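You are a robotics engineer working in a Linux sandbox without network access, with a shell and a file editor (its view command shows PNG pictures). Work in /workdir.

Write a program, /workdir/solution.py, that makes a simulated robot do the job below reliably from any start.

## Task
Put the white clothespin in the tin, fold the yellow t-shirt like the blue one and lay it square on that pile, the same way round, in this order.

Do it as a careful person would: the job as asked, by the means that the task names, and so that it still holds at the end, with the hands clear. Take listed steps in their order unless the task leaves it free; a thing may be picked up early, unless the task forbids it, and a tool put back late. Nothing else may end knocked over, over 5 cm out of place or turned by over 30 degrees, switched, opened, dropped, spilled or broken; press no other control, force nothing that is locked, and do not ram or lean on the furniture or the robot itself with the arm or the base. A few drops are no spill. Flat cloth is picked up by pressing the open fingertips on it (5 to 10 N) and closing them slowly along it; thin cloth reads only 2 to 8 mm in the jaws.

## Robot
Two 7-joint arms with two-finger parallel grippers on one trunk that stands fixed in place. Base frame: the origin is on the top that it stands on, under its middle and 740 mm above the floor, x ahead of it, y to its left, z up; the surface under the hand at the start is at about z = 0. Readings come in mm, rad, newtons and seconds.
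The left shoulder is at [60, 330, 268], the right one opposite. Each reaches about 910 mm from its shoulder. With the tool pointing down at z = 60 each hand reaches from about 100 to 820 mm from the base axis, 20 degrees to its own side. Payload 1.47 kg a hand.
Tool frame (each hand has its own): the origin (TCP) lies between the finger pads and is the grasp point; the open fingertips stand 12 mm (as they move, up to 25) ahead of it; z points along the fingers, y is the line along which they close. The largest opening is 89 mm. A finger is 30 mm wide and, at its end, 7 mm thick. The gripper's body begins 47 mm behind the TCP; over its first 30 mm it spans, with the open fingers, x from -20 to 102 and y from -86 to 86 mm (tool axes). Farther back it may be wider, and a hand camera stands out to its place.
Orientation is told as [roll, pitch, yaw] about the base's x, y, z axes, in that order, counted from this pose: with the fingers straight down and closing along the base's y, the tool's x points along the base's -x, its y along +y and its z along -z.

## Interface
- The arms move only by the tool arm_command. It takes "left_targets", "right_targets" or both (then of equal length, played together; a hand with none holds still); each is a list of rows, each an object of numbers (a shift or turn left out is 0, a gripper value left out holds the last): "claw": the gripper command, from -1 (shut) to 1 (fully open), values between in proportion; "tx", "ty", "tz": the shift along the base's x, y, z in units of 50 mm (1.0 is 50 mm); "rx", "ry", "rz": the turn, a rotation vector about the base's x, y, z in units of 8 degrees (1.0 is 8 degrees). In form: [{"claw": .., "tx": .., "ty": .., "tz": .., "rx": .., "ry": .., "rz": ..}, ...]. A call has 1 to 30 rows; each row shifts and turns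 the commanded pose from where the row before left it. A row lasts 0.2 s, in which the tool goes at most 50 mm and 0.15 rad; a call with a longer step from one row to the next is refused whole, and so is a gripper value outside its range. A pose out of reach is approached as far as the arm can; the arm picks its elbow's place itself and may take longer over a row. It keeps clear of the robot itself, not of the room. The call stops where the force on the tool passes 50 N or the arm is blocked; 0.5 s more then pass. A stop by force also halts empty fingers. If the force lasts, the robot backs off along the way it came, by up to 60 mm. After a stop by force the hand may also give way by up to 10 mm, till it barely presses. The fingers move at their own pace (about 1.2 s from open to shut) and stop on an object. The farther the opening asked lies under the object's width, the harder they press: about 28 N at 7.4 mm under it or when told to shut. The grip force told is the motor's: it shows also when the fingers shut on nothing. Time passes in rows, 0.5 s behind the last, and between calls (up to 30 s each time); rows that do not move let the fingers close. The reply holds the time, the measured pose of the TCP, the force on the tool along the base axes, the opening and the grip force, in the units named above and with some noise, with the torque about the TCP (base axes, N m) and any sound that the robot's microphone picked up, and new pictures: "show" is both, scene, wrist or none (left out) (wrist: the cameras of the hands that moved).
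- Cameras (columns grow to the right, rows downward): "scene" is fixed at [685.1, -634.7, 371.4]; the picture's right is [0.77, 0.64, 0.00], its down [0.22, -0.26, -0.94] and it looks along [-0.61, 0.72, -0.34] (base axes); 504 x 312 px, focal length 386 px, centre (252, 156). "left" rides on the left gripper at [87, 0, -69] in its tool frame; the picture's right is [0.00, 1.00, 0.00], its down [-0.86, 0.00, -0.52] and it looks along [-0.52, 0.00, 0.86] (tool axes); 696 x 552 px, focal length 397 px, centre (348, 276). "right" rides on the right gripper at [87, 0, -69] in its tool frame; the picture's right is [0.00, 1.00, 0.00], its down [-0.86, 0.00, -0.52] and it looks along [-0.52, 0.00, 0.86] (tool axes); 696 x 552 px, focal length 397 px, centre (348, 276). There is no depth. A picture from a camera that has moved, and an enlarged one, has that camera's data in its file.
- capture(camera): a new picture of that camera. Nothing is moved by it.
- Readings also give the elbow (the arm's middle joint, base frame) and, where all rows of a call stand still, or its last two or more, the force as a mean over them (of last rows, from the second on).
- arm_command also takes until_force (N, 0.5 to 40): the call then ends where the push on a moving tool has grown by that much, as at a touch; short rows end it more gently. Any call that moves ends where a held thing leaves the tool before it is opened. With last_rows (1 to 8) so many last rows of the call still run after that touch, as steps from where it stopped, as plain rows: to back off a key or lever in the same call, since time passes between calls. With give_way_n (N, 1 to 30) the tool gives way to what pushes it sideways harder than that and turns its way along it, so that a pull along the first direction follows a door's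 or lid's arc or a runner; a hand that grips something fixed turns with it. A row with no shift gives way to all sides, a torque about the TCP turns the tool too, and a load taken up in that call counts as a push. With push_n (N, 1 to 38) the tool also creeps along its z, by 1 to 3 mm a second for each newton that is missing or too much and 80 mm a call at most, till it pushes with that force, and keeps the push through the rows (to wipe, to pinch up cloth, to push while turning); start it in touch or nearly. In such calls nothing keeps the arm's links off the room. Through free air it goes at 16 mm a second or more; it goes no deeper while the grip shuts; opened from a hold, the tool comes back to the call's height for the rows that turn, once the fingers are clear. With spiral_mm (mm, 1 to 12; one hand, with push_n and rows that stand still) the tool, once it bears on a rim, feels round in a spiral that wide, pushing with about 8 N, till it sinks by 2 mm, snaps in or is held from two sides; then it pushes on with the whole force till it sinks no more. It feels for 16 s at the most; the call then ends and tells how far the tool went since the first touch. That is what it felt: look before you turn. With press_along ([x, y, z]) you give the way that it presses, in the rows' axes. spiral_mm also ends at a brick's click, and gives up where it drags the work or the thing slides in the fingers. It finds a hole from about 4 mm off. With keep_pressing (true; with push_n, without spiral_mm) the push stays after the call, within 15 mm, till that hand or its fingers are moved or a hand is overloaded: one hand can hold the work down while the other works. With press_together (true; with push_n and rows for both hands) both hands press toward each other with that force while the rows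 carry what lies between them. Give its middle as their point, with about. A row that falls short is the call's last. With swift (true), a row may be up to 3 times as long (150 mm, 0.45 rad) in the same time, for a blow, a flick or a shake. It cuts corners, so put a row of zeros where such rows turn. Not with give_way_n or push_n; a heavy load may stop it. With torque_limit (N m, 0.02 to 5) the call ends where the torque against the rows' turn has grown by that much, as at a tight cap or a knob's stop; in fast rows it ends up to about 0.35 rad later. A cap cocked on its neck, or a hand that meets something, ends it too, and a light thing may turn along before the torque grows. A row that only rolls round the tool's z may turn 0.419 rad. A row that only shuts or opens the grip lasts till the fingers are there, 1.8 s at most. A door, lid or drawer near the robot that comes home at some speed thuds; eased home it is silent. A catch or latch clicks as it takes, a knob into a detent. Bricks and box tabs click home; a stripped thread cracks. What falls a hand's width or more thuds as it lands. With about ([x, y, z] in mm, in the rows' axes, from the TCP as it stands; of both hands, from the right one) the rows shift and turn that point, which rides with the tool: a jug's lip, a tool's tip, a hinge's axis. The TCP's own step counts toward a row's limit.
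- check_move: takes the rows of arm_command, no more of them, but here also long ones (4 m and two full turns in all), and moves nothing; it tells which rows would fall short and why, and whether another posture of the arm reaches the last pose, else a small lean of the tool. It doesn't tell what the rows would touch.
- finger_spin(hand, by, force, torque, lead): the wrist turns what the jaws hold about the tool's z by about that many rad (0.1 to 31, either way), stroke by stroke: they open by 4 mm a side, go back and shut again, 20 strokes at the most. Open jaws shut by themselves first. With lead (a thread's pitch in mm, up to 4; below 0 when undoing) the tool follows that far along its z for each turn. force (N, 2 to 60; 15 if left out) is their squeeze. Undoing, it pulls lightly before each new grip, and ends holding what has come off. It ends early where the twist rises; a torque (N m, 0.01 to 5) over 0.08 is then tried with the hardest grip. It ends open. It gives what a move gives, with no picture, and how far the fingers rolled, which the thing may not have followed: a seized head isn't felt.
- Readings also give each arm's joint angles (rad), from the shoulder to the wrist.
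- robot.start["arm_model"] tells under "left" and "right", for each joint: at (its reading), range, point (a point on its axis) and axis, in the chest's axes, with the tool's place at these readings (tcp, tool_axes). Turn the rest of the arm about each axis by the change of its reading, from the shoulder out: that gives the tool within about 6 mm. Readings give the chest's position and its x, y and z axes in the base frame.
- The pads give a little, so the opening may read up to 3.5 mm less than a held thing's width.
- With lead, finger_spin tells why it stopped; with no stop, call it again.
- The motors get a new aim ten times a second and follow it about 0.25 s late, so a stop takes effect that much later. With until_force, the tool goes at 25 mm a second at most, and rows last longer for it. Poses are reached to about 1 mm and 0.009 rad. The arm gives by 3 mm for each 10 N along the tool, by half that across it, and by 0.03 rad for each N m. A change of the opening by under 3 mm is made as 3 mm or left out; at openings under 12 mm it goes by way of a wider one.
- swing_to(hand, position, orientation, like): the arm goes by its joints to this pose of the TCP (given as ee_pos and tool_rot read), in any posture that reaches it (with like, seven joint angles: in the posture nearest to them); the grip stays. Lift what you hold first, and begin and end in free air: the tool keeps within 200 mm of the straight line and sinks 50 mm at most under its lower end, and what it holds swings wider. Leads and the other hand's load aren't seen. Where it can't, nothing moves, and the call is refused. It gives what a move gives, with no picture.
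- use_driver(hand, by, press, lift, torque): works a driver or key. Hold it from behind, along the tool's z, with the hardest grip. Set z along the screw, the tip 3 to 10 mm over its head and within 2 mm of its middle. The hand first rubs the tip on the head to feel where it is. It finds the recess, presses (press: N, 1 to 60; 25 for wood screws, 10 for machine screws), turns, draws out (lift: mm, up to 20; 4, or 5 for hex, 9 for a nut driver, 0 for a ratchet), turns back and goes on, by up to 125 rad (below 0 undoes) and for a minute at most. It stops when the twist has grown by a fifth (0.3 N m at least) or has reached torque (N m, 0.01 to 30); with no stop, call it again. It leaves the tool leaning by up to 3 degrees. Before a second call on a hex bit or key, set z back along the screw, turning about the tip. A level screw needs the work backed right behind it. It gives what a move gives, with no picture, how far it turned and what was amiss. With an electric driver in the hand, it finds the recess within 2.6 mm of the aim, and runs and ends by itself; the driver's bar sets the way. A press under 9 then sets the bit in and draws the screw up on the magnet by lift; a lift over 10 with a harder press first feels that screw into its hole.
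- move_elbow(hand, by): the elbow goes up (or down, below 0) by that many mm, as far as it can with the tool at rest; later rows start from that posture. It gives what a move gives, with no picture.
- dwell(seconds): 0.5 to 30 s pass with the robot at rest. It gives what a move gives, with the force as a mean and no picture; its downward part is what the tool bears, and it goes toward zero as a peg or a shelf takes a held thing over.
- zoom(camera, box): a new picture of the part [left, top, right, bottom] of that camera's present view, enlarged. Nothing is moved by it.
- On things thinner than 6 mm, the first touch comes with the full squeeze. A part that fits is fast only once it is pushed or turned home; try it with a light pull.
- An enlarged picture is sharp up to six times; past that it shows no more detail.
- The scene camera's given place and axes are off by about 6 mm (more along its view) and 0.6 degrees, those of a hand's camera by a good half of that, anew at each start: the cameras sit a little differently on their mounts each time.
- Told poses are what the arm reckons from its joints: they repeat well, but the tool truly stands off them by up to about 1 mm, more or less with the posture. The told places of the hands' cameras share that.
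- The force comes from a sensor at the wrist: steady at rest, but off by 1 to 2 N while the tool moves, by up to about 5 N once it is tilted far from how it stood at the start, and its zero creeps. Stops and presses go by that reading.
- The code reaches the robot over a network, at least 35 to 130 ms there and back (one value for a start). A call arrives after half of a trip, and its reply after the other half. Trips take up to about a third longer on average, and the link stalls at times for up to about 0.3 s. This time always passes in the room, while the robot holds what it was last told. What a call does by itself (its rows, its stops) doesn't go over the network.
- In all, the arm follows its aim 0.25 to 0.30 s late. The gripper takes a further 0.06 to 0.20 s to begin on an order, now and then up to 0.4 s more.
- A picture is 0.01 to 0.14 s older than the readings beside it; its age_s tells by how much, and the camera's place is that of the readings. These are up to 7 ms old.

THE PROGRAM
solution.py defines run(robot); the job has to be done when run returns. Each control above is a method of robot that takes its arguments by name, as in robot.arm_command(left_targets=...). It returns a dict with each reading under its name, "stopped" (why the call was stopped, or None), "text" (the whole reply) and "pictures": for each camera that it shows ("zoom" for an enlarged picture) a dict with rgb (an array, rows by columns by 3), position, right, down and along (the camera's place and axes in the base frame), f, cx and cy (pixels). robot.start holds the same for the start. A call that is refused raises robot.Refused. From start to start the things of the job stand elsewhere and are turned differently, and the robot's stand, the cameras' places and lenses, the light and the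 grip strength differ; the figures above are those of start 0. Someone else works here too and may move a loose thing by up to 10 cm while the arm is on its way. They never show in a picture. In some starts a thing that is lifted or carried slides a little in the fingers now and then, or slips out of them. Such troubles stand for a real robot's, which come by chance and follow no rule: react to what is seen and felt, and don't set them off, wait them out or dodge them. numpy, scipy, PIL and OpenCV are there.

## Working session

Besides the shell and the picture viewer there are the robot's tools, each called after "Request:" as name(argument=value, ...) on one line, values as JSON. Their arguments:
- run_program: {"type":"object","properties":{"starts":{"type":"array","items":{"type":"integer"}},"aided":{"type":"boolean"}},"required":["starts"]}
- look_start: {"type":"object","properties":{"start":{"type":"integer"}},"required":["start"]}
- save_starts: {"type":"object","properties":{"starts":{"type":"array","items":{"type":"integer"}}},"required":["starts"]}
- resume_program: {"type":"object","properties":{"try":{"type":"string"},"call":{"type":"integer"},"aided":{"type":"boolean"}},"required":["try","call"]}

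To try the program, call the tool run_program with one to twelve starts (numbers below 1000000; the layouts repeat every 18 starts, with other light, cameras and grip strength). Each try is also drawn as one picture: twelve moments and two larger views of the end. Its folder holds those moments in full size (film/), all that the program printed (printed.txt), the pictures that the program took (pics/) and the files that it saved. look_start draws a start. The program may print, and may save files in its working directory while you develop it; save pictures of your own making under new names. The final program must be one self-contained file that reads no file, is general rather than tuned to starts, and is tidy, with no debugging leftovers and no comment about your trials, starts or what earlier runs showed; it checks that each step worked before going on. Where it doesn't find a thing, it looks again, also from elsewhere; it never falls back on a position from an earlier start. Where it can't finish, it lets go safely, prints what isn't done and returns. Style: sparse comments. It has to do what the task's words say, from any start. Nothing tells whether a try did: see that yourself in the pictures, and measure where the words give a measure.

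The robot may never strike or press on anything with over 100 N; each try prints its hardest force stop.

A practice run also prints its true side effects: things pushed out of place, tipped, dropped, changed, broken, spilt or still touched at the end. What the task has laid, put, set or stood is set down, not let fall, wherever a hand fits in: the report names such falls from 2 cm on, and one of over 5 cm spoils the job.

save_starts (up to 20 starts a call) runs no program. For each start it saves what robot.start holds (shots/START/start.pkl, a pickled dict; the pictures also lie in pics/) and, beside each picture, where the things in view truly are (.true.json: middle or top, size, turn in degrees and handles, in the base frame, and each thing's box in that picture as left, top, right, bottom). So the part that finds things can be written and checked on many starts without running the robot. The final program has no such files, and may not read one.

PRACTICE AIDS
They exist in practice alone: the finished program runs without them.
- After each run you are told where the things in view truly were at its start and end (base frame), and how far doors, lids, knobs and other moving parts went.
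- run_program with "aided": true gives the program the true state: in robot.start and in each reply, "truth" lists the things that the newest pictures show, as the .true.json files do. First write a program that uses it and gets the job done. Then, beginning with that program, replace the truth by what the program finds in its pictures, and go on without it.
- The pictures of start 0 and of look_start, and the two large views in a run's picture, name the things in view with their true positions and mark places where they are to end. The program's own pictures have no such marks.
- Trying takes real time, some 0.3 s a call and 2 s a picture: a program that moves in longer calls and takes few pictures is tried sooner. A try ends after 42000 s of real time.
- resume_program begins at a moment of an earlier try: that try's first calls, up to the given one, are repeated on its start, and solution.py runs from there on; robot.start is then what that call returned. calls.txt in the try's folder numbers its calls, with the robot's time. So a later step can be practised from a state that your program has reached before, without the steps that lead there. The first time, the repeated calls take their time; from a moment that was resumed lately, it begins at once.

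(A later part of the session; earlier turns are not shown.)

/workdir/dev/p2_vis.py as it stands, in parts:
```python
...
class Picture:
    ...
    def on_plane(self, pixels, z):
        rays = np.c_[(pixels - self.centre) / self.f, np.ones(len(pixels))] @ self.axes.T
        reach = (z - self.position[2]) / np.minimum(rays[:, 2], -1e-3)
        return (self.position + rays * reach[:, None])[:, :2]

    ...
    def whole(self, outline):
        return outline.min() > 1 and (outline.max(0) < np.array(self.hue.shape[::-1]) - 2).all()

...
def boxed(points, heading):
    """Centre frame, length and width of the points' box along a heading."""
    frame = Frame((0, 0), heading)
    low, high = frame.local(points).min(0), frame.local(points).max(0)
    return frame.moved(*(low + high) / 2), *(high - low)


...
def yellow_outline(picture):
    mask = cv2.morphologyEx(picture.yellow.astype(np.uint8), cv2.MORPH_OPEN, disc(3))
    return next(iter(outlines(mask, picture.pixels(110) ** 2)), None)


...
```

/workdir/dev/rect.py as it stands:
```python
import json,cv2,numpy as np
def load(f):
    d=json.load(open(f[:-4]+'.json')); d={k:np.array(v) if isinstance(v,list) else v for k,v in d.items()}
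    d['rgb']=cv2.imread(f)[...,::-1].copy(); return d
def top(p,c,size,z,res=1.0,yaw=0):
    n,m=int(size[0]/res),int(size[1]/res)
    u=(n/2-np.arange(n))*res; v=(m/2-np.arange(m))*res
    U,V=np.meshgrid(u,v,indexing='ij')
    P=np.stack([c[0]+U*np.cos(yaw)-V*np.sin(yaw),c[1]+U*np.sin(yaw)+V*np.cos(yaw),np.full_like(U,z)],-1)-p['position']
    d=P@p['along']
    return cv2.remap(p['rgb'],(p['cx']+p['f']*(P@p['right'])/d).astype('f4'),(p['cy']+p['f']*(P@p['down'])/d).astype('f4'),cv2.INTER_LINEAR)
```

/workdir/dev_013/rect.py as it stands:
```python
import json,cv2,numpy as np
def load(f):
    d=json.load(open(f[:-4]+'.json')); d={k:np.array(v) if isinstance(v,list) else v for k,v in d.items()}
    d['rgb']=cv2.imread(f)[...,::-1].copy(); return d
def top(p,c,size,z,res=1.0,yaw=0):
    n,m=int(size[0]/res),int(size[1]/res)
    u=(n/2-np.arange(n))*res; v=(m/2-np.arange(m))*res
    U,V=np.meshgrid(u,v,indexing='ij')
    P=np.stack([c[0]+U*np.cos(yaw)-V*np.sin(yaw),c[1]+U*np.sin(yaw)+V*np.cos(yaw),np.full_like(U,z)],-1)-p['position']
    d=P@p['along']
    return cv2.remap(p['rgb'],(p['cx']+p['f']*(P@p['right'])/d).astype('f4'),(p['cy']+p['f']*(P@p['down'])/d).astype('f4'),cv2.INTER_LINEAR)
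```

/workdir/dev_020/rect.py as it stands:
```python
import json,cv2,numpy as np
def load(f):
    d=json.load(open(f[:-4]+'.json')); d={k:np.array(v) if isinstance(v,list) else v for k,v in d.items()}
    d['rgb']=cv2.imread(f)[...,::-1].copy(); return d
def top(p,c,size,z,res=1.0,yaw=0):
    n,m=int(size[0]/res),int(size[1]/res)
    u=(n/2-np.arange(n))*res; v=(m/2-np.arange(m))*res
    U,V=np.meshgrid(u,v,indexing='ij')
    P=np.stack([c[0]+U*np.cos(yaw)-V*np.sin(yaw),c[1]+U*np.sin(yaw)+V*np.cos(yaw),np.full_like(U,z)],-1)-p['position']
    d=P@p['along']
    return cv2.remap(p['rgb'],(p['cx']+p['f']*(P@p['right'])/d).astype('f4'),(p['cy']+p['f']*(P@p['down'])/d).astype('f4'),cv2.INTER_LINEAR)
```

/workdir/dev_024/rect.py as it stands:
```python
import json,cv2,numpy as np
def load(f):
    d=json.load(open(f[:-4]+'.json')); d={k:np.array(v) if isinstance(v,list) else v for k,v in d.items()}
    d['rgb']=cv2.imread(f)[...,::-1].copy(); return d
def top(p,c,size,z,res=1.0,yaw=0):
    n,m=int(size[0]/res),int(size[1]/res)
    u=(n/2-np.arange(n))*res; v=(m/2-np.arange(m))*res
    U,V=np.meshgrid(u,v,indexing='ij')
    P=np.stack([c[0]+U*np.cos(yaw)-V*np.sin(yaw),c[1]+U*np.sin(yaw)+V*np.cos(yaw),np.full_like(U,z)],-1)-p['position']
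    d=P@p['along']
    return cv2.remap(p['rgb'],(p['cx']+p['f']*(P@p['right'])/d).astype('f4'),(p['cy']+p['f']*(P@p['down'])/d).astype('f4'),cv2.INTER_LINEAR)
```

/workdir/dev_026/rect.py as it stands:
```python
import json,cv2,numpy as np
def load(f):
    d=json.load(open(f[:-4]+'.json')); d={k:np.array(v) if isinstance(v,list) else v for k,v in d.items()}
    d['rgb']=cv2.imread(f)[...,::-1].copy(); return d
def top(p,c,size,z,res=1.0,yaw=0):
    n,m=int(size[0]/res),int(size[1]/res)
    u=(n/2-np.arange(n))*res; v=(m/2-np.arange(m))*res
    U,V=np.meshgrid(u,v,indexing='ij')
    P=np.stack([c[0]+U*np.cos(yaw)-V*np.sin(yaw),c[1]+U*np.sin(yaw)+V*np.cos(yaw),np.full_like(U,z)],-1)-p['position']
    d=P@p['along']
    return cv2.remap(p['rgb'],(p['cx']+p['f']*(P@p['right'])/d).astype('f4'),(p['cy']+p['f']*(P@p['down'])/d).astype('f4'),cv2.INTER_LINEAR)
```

```bash
cd /workdir && cat dev/seq.py; cat dev/dbg.py; cat dev/strip.py | head -30
```

```text
for f in ('p1_geo','p2_vis','p3_arm','p4_pin','p5_shirt'): exec(open(f'dev/{f}.py').read())
import sys,glob; sys.path.insert(0,'dev')
from rect import load, top
rows=[]
for arg in sys.argv[1:]:
    d,z,n=arg.split(':'); z=float(z); ims=[]; c0=None
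    for f in sorted(glob.glob('runs/'+d+'*/pics/*_left.png'))[-int(n):]:
        p=load(f); P=Picture(p); o=yellow_outline(P)
        if o is None: continue
        c0=c0 or measure(P.on_plane(o,z),0.1,.8)
        im=top(p,middle_of(c0),(300,270),z,1.0,c0.frame.heading); h,w=im.shape[:2]
        cv2.rectangle(im,(int(w/2-94.5),int(h/2-114.5)),(int(w/2+94.5),int(h/2+114.5)),(255,0,255),1); cv2.putText(im,d+' '+f.split('/')[-1][:3],(3,18),0,.5,(255,255,255),1); ims.append(im)
    rows.append(ims)
n=max(map(len,rows))
cv2.imwrite('out/b.png',np.vstack([np.hstack(r+[r[0]*0]*(n-len(r))) for r in rows])[...,::-1])


import os, time
T0 = time.time()
START = int(os.getcwd().split('start')[-1].split('_')[0]) if 'start' in os.getcwd() else 0


def log(*a):
    with open("log.txt", "a") as f:
        print(*a, file=f)


def brief(b, tag):
    s = b.state
    log(tag, "t=%.1f" % s["t"], "wall=%.0f" % (time.time() - T0), (s["stopped"] or "")[:90], *["%s p=%s f=%s w=%.1f" % (h[0], np.round(b.tip(h), 1), s[h + "_contact_force"], b.width(h)) for h in HANDS])
for f in ('p1_geo','p2_vis','p3_arm','p4_pin','p5_shirt'): exec(open(f'dev/{f}.py').read())
import sys,glob,re; sys.path.insert(0,'dev')
from rect import load, top
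ims=[]
for d in sys.argv[1:]:
    d=glob.glob('runs/'+d+'*')[0]
    best=None
    for f in sorted(glob.glob(d+'/pics/*_left.png')):
        p=load(f); P=Picture(p); o=yellow_outline(P)
        if o is None or not P.whole(o): continue
        c=measure(P.on_plane(o,5),0.1,.85)
        if c.length>400 and c.width<200 and np.ptp(c.outline[:,1])<230: best=p,c
    p,c=best
    us=np.array([30,80,130,180,216,260,310,360,400]); s=spans(c.outline,0,us)
    lg=[l for l in open(d+'/log.txt') if "['push_n']  l" in l and ' r [' in l]
    print(d[5:],'mid',s.mean(1).round().astype(int),'w',np.diff(s)[:,0].round().astype(int)); print('      ',lg[-1].strip()[10:] if lg else '')
    im=top(p,middle_of(c),(480,240),5,1.0,c.frame.heading); h,w=im.shape[:2]
    cv2.line(im,(w//2,0),(w//2,h),(255,0,255),1); cv2.line(im,(0,h//2+7),(w,h//2+7),(255,0,255),1); cv2.putText(im,d[5:],(3,18),0,.5,(255,255,255),1); ims.append(im)
while len(ims)>6 and len(ims)%6: ims.append(ims[0]*0)
cv2.imwrite('out/b.png',np.vstack([np.hstack(ims[i:i+6]) for i in range(0,len(ims),6)])[...,::-1])
```

```bash
cd /workdir && cat > dev/t20.py <<'E'
for f in ('p1_geo','p2_vis','p3_arm','p4_pin','p5_shirt'): exec(open(f'dev/{f}.py').read())
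import sys,glob; sys.path.insert(0,'dev')
from rect import load, top
rows=[]
for arg in sys.argv[1:]:
    d,n=arg.split(':'); ims=[]
    for f in sorted(glob.glob('runs/'+d+'*/pics/*_left.png'))[-int(n):]:
        p=load(f); P=Picture(p); o=yellow_outline(P)
        if o is None or not P.whole(o): continue
        c=boxed(P.on_plane(o,8),0.12)[0]
        im=top(p,c.origin,(480,340),8,1.0,0.12)
        cv2.putText(im,d+' '+f.split('/')[-1][:3],(3,18),0,.5,(255,255,255),1); ims.append(im)
    rows.append(ims)
n=max(map(len,rows))
cv2.imwrite('out/b.png',np.vstack([np.hstack(r+[r[0]*0]*(n-len(r))) for r in rows])[...,::-1])
E
python3 dev/t20.py 033_start298:6 033_start305:9 033_start293:6
```

```text
(no output)
```

View /workdir/out/b.png

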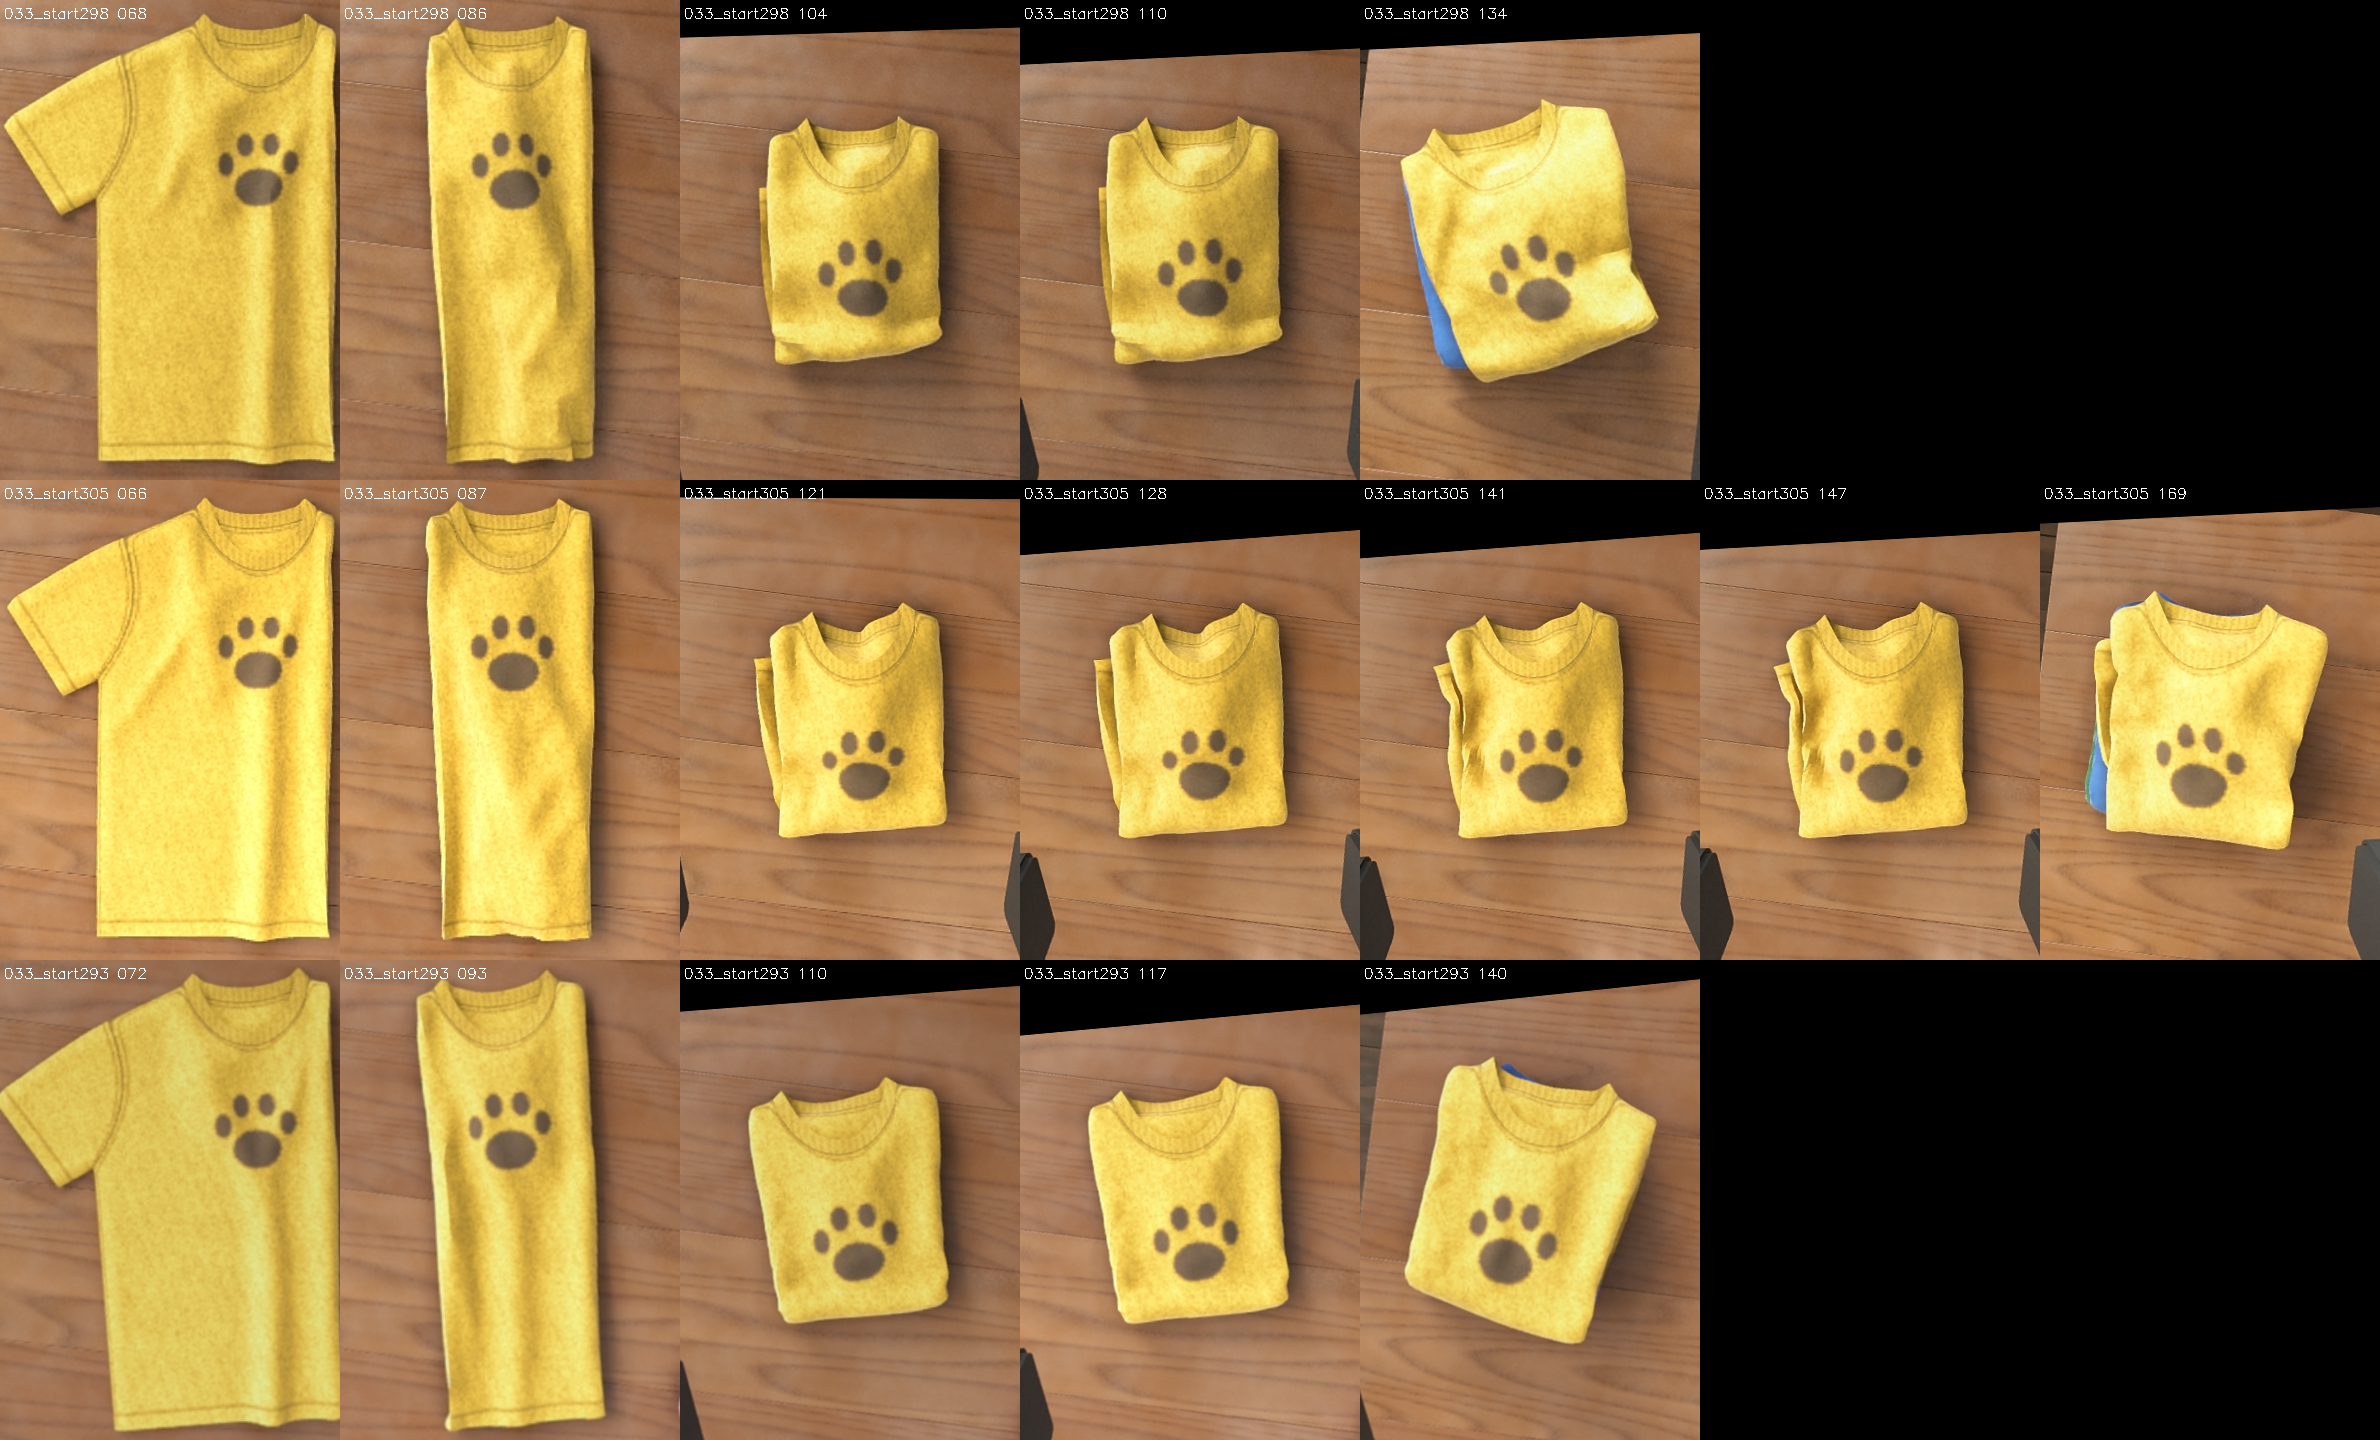

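```bash
cd /workdir && ls runs/033_start298 runs/033_start298/film; ls runs/033_start298/pics | head -40; cat runs/033_start298/pics/068_left.json; for s in 291 293 298 305; do echo == $s; awk '{printf "%s:%.1f%s ", $1, $2-p, substr($4,1,2); p=$2}' runs/033_start$s/calls.txt; echo; done; cat dev/fin.py dev/fin2.py | head -60
```

```text
runs/033_start298:
calls.txt
film
film.png
pics
printed.txt
solution.py

runs/033_start298/film:
00_0s.png
01_16s.png
02_32s.png
03_51s.png
04_63s.png
05_79s.png
06_92s.png
07_114s.png
08_135s.png
09_167s.png
10_189s.png
11_219s.png
000_left.json
000_left.png
000_right.json
000_right.png
000_scene.json
000_scene.png
003_left.json
003_left.png
008_left.json
008_left.png
011_left.json
011_left.png
015_left.json
015_left.png
024_left.json
024_left.png
035_left.json
035_left.png
037_left.json
037_left.png
042_left.json
042_left.png
045_left.json
045_left.png
050_left.json
050_left.png
068_left.json
068_left.png
086_left.json
086_left.png
104_left.json
104_left.png
107_left.json
107_left.png
110_left.json
110_left.png
134_left.json
134_left.png
{"position": [433.5, 212.7, 544.1], "right": [0.121, -0.9927, 0.0051], "down": [-0.974, -0.1178, 0.1935], "along": [-0.1914, -0.0284, -0.9811], "f": 397.3, "cx": 348.0, "cy": 276.0, "age_s": 0.018}== 291
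1:5.9ar 2:0.1ca 3:2.1ar 4:0.1ch 5:3.0ar 6:0.1ca 7:0.2ch 8:0.1ch 9:0.0ch 10:5.7ar 11:0.1ca 12:0.2ch 13:4.7ar 14:0.1ca 15:1.5ar 16:2.2ar 17:1.4ar 18:1.3ar 19:0.1ch 20:6.7ar 21:1.8ar 22:0.1ca 23:0.9ar 24:2.5ar 25:2.1ar 26:1.4ar 27:1.5ar 28:1.1ar 29:0.1ch 30:2.3ar 31:0.1ca 32:3.3ar 33:0.1ca 34:3.3ar 35:0.1ch 36:2.4ar 37:0.1ca 38:3.3ar 39:0.1ca 40:3.3ar 41:0.1ch 42:2.0ar 43:0.1ca 44:6.0ar 45:1.4ar 46:1.2ar 47:7.0ar 48:3.7ar 49:1.4ar 50:1.4ar 51:1.1ar 52:4.4ar 53:1.1ar 54:0.1ch 55:4.0ar 56:0.1ca 57:5.7ar 58:1.3ar 59:1.2ar 60:6.9ar 61:3.2ar 62:1.5ar 63:1.2ar 64:1.0ar 65:1.2ar 66:6.3ar 67:1.0ar 68:0.1ch 69:3.8ar 70:0.1ca 71:4.8ar 72:1.5ar 73:1.3ar 74:1.2ar 75:3.0ar 76:5.0ar 77:2.4ar 78:1.3ar 79:1.0ar 80:5.3ar 81:1.0ar 82:0.1ch 83:4.5ar 84:0.1ca 85:0.1ch 86:3.9ar 87:0.1ca 88:0.1ch 89:3.9ar 90:0.0ca 91:2.5ar 92:1.3ar 93:1.2ar 94:1.3ar 95:2.0ar 96:1.8ar 97:4.1ar 98:2.4ar 99:1.7ar 100:1.0ar 101:1.1ar 102:3.1ar 103:1.2ar 104:1.1ar 105:3.1ar 106:1.2ar 107:0.8ar 108:0.1ch 109:3.1ar 110:0.1ca 111:2.7ar 
== 293
1:5.7ar 2:0.0ca 3:2.3ar 4:0.0ch 5:3.0ar 6:0.1ca 7:0.1ch 8:0.1ch 9:0.1ch 10:6.2ar 11:0.0ca 12:0.2ch 13:0.1ch 14:0.0ch 15:0.1ch 16:3.0ar 17:0.1ca 18:2.7ar 19:2.5ar 20:1.4ar 21:1.2ar 22:0.1ch 23:6.4ar 24:0.1ca 25:0.8ar 26:2.2ar 27:1.7ar 28:1.0ar 29:1.2ar 30:1.0ar 31:0.1ch 32:2.4ar 33:0.0ca 34:3.3ar 35:0.0ca 36:3.3ar 37:0.0ch 38:2.0ar 39:0.1ca 40:3.3ar 41:0.0ca 42:3.2ar 43:0.1ch 44:2.0ar 45:0.1ca 46:5.7ar 47:1.3ar 48:1.2ar 49:2.8ar 50:3.6ar 51:2.3ar 52:1.2ar 53:1.0ar 54:4.4ar 55:1.0ar 56:0.1ch 57:3.8ar 58:0.1ca 59:5.7ar 60:1.2ar 61:1.1ar 62:6.8ar 63:3.2ar 64:1.4ar 65:1.3ar 66:0.9ar 67:1.0ar 68:2.0ar 69:1.1ar 70:3.6ar 71:4.8ar 72:0.1ch 73:2.5ar 74:0.1ca 75:4.8ar 76:1.3ar 77:1.2ar 78:1.2ar 79:3.5ar 80:4.8ar 81:2.2ar 82:1.3ar 83:1.0ar 84:4.7ar 85:1.0ar 86:0.0ch 87:4.2ar 88:0.1ca 89:0.1ch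 90:3.8ar 91:0.1ca 92:0.1ch 93:3.8ar 94:0.1ca 95:2.4ar 96:1.2ar 97:1.2ar 98:1.2ar 99:2.0ar 100:1.8ar 101:3.8ar 102:2.4ar 103:1.6ar 104:1.0ar 105:1.5ar 106:3.0ar 107:1.2ar 108:1.0ar 109:3.1ar 110:1.2ar 111:0.7ar 112:0.1ch 113:3.0ar 114:0.0ca 115:2.5ar 
== 298
1:5.8ar 2:0.1ca 3:2.2ar 4:0.1ch 5:3.1ar 6:0.1ca 7:0.4ch 8:4.3ar 9:0.2ca 10:0.2ch 11:2.9ar 12:0.1ca 13:1.8ar 14:2.5ar 15:1.5ar 16:1.3ar 17:0.1ch 18:4.9ar 19:0.1ca 20:1.0ar 21:2.3ar 22:2.2ar 23:1.1ar 24:1.6ar 25:1.0ar 26:0.2ch 27:2.7ar 28:0.1ca 29:3.4ar 30:0.1ca 31:3.5ar 32:0.2ch 33:2.1ar 34:0.1ca 35:3.5ar 36:0.2ca 37:3.3ar 38:0.1ch 39:2.3ar 40:0.2ca 41:5.8ar 42:1.3ar 43:1.2ar 44:2.9ar 45:3.8ar 46:1.5ar 47:1.3ar 48:1.1ar 49:4.5ar 50:1.1ar 51:0.2ch 52:4.1ar 53:0.1ca 54:6.3ar 55:1.3ar 56:1.3ar 57:7.1ar 58:3.3ar 59:1.5ar 60:1.5ar 61:1.7ar 62:2.0ar 63:6.1ar 64:1.1ar 65:0.1ch 66:3.9ar 67:0.2ca 68:5.4ar 69:1.4ar 70:1.3ar 71:1.3ar 72:7.5ar 73:5.1ar 74:2.6ar 75:1.4ar 76:1.1ar 77:4.9ar 78:1.1ar 79:0.1ch 80:4.3ar 81:0.2ca 82:0.2ch 83:3.8ar 84:0.1ca 85:0.2ch 86:4.0ar 87:0.2ca 88:2.5ar 89:1.3ar 90:1.3ar 91:1.3ar 92:6.7ar 93:1.9ar 94:4.5ar 95:2.5ar 96:1.7ar 97:1.1ar 98:1.7ar 99:3.2ar 100:1.3ar 101:1.1ar 102:3.3ar 103:1.3ar 104:0.9ar 105:0.1ch 106:3.1ar 107:0.1ca 108:2.6ar 
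== 305
1:5.7ar 2:0.1ca 3:2.0ar 4:0.1ch 5:2.6ar 6:0.1ca 7:0.1ch 8:5.1ar 9:0.0ca 10:0.2ch 11:2.6ar 12:0.0ca 13:1.5ar 14:2.3ar 15:1.4ar 16:1.2ar 17:0.0ch 18:6.3ar 19:0.1ca 20:0.8ar 21:2.2ar 22:2.0ar 23:1.0ar 24:1.5ar 25:1.0ar 26:0.0ch 27:2.8ar 28:0.1ca 29:3.3ar 30:0.1ca 31:3.2ar 32:0.1ch 33:2.1ar 34:0.1ca 35:3.3ar 36:0.0ca 37:3.2ar 38:0.1ch 39:2.2ar 40:0.1ca 41:5.9ar 42:1.2ar 43:1.2ar 44:2.8ar 45:4.0ar 46:2.1ar 47:1.3ar 48:1.0ar 49:4.5ar 50:1.0ar 51:0.0ch 52:3.9ar 53:0.0ca 54:6.1ar 55:1.2ar 56:1.2ar 57:3.0ar 58:3.2ar 59:1.3ar 60:1.2ar 61:0.8ar 62:1.3ar 63:1.9ar 64:1.0ar 65:3.6ar 66:5.1ar 67:0.1ch 68:2.5ar 69:0.1ca 70:4.7ar 71:1.2ar 72:1.2ar 73:1.3ar 74:3.8ar 75:2.7ar 76:1.0ar 77:1.8ar 78:1.2ar 79:1.2ar 80:1.9ar 81:3.6ar 82:2.7ar 83:1.0ar 84:1.9ar 85:1.2ar 86:1.2ar 87:1.2ar 88:4.0ar 89:4.9ar 90:2.8ar 91:1.3ar 92:1.0ar 93:5.1ar 94:1.0ar 95:0.1ch 96:4.4ar 97:0.0ca 98:0.2ch 99:4.6ar 100:0.0ca 101:0.1ch 102:3.9ar 103:0.0ca 104:2.5ar 105:2.0ar 106:1.2ar 107:1.3ar 108:6.6ar 109:1.8ar 110:1.8ar 111:1.0ar 112:0.1ch 113:2.3ar 114:0.1ca 115:0.1ch 116:3.8ar 117:0.0ca 118:0.2ch 119:4.0ar 120:0.2ca 121:2.6ar 122:1.2ar 123:1.2ar 124:2.2ar 125:1.8ar 126:4.7ar 127:2.4ar 128:1.6ar 129:1.0ar 130:1.6ar 131:3.1ar 132:1.2ar 133:1.0ar 134:3.1ar 135:1.2ar 136:0.8ar 137:0.1ch 138:3.0ar 139:0.0ca 140:2.5ar 
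exec(open('dev/lib.py').read()); exec(open('dev/vis.py').read())
import sys,glob,ast,re; sys.path.insert(0,'dev')
from rect import load, top
ims=[]
for d in sys.argv[1:]:
    d=glob.glob('runs/'+d+'*')[0]; lg=open(d+'/log.txt').read().split('\n')
    T={t['name'].split()[-2]:t for t in (ast.literal_eval(l[5:]) for l in lg if l.startswith('   T'))}
    B=T['blue']; G=Frame(B['centre'],np.radians(B['yaw']+90))
    p=load(sorted(glob.glob(d+'/pics/*_left.png'))[-1])
    im=top(p,G.origin,(330,300),58,1.0,G.heading); h,w=im.shape[:2]
    cv2.rectangle(im,(int(w/2-94.5),int(h/2-114.5)),(int(w/2+94.5),int(h/2+114.5)),(255,0,255),1); cv2.putText(im,d[5:],(3,18),0,.5,(255,255,255),1); ims.append(im)
    Y=T['yellow']
    print(d,'w',[re.findall(r'w=([\d.]+)',l)[0] for l in lg if l.startswith(('shut','laid'))],'blue',B['centre'][:2],B['yaw'],'top',Y['top_z'],'corners',[(*G.local(np.array(c)).round().astype(int).tolist(),int(c[2])) for c in Y['corners']],'c',G.local(np.array(Y['centre'])).round(), 'wall',re.findall(r'wall=(\d+)',lg[-2]))
while len(ims)>5 and len(ims)%5: ims.append(ims[0]*0)
cv2.imwrite('out/a.png',np.vstack([np.hstack(ims[i:i+5]) for i in range(0,len(ims),5)])[...,::-1])
exec(open('dev/p1_geo.py').read()); exec(open('dev/p2_vis.py').read())
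import sys,glob,ast,re; sys.path.insert(0,'dev')
from rect import load, top
ims=[]
for d in sys.argv[1:]:
    d=glob.glob('runs/'+d+'*')[0]; lg=open(d+'/log.txt').read().split('\n')
    Ts=[ast.literal_eval(l[5:]) for l in lg if l.startswith('   T')]
    T={t['name'].split()[-2]:t for t in Ts}
    B=T['blue']; G=Frame(B['centre'],np.radians(B['yaw']+90))
    p=load(sorted(glob.glob(d+'/pics/*_left.png'))[-1])
    im=top(p,G.origin,(330,300),58,1.0,G.heading); h,w=im.shape[:2]
    cv2.rectangle(im,(int(w/2-94.5),int(h/2-114.5)),(int(w/2+94.5),int(h/2+114.5)),(255,0,255),1); cv2.putText(im,d[5:],(3,18),0,.5,(255,255,255),1); ims.append(im)
    Y=T['yellow']
    print(d,'blue',B['centre'][:2],B['yaw'],'top',Y['top_z'],'corners',[(*G.local(np.array(c)).round().astype(int).tolist(),int(c[2])) for c in Y['corners']],'c',G.local(np.array(Y['centre'])).round())
while len(ims)>5 and len(ims)%5: ims.append(ims[0]*0)
cv2.imwrite('out/a.png',np.vstack([np.hstack(ims[i:i+5]) for i in range(0,len(ims),5)])[...,::-1])
```

```bash
cd /workdir && ls -lt dev | head -24; cat dev/tr.py; echo -----; cat dev/e13run.py; echo ----; cat dev/mk11.sh dev/mkpin.sh; nproc; grep -l "push_n" runs/*/log.txt | tail -20
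```

```text
total 448
-rw-r--r-- 1 agent agent   721 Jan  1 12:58 t20.py
-rw-r--r-- 1 agent agent  2055 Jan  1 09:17 e7.py
-rw-r--r-- 1 agent agent   704 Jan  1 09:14 e15run.py
-rw-r--r-- 1 agent agent 43866 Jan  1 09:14 solution_030.py
-rw-r--r-- 1 agent agent  8014 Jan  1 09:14 p4_pin.py
-rw-r--r-- 1 agent agent  8431 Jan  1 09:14 p3_arm.py
-rw-r--r-- 1 agent agent  3456 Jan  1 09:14 p1_geo.py
-rw-r--r-- 1 agent agent  1818 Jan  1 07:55 e14run.py
-rw-r--r-- 1 agent agent  1502 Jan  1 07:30 e13run.py
-rw-r--r-- 1 agent agent 42752 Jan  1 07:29 solution_027.py
-rw-r--r-- 1 agent agent 12689 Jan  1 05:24 p5_shirt.py
-rw-r--r-- 1 agent agent 11278 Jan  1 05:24 p2_vis.py
-rw-r--r-- 1 agent agent  1695 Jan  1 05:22 t19.py
-rw-r--r-- 1 agent agent  1726 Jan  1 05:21 t18.py
-rw-r--r-- 1 agent agent  1367 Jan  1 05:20 t17.py
-rw-r--r-- 1 agent agent 41345 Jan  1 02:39 solution_025.py
-rw-r--r-- 1 agent agent  1551 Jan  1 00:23 e12run.py
-rw-r--r-- 1 agent agent    14 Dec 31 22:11 var.py
-rw-r--r-- 1 agent agent  1612 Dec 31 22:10 t16.py
-rw-r--r-- 1 agent agent   784 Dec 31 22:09 t15.py
-rw-r--r-- 1 agent agent   864 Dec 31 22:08 seq.py
-rw-r--r-- 1 agent agent   150 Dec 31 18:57 mk11.sh
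-rw-r--r-- 1 agent agent   347 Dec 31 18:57 plan.py
import json,glob,numpy as np
def things(n):
    T={}
    for f in glob.glob(f'/workdir/shots/{n}/pics/*.true.json'):
        for t in json.load(open(f))['things']: T[t['name']]=t
    return T
if __name__=='__main__':
  for n in range(18):
    T=things(n); s=f'{n:2d} '
    for k in ['white clothespin','red tin','folded blue t-shirt']:
        if k in T:
            c=np.array(T[k]['centre'][:2]); s+=f"{k[:5]} ({c[0]:4.0f},{c[1]:4.0f}) yaw {T[k]['yaw']:4.0f} L{np.hypot(*(c-[60,330])):4.0f} R{np.hypot(*(c-[60,-330])):4.0f} | "
        else: s+=k[:5]+' ?'+' '*31+'| '
    print(s)
-----


def run(robot):
    arms = Arms(robot)
    def why(t): return ' || '.join(l for l in t.split('\n') if 'short' in l or 'blocked' in l)[:420]
    def show(tag, ok=None):
        s = arms.state
        log(tag, ok, 't', s['t'], s.get('stopped'), why(s.get('text', '')))
        for h in HANDS: log('     ', h, arms.tip(h).round().tolist(), s[h + '_joint angles'], s[h + '_elbow'])
    frame = Frame((186, -67.5), math.radians(7))
    spots = {"right": frame(22, 74), "left": frame(410, 78)}
    poses = {h: reaching(h, at(xy, 4), tool(frame.heading), -frame.left, 32) for h, xy in spots.items()}
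    hovers = {h: (p + UP * 110, R, w) for h, (p, R, w) in poses.items()}
    show('start')
    show('swing', arms.swing(hovers))
    arms.park(*HANDS); show('parked')
    show('swing', arms.swing(hovers))
    arms.park(*HANDS); show('parked')
    r = arms.note(robot.move_elbow(hand='left', by=300)); show('elbow up'); log(r['text'][:300])
    show('swing', arms.swing(hovers))
    arms.park(*HANDS); show('parked')
    for h, like in (('left', [1.072, -0.473, -0.417, 2.178, -0.188, 1.405, -2.412]), ('right', [1.377, -0.592, -0.792, 2.105, -0.41, 1.485, -2.426])):
        try:
            r = arms.note(robot.swing_to(hand=h, position=arms.state[h + '_ee_pos'], orientation=arms.state[h + '_tool_rot'], like=like)); show('swing_to ' + h); log(r['text'][:200])
        except robot.Refused as e: log('refused', e)
    show('swing', arms.swing(hovers))
    arms.park(*HANDS); show('parked')
    log('END')
----
cd /workdir; cat dev/p1_geo.py dev/p2_vis.py dev/p3_arm.py dev/p4_pin.py dev/p5_shirt.py dev/dbg.py dev/e7.py dev/plan.py dev/e11run.py > solution.py
cd /workdir; cat dev/p1_geo.py dev/p2_vis.py dev/p3_arm.py dev/p4_pin.py dev/dbg.py dev/e7.py dev/e7run.py > solution.py
2
runs/020_start90/log.txt
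runs/020_start93/log.txt
runs/020_start96/log.txt
runs/020_start97/log.txt
runs/020_start98/log.txt
runs/020_start99/log.txt
runs/021_start106/log.txt
runs/022_start99/log.txt
runs/023_start108/log.txt
runs/023_start109/log.txt
runs/023_start110/log.txt
runs/023_start111/log.txt
runs/023_start112/log.txt
runs/023_start113/log.txt
runs/023_start115/log.txt
runs/023_start117/log.txt
runs/023_start119/log.txt
runs/023_start122/log.txt
runs/023_start124/log.txt
runs/023_start125/log.txt
```

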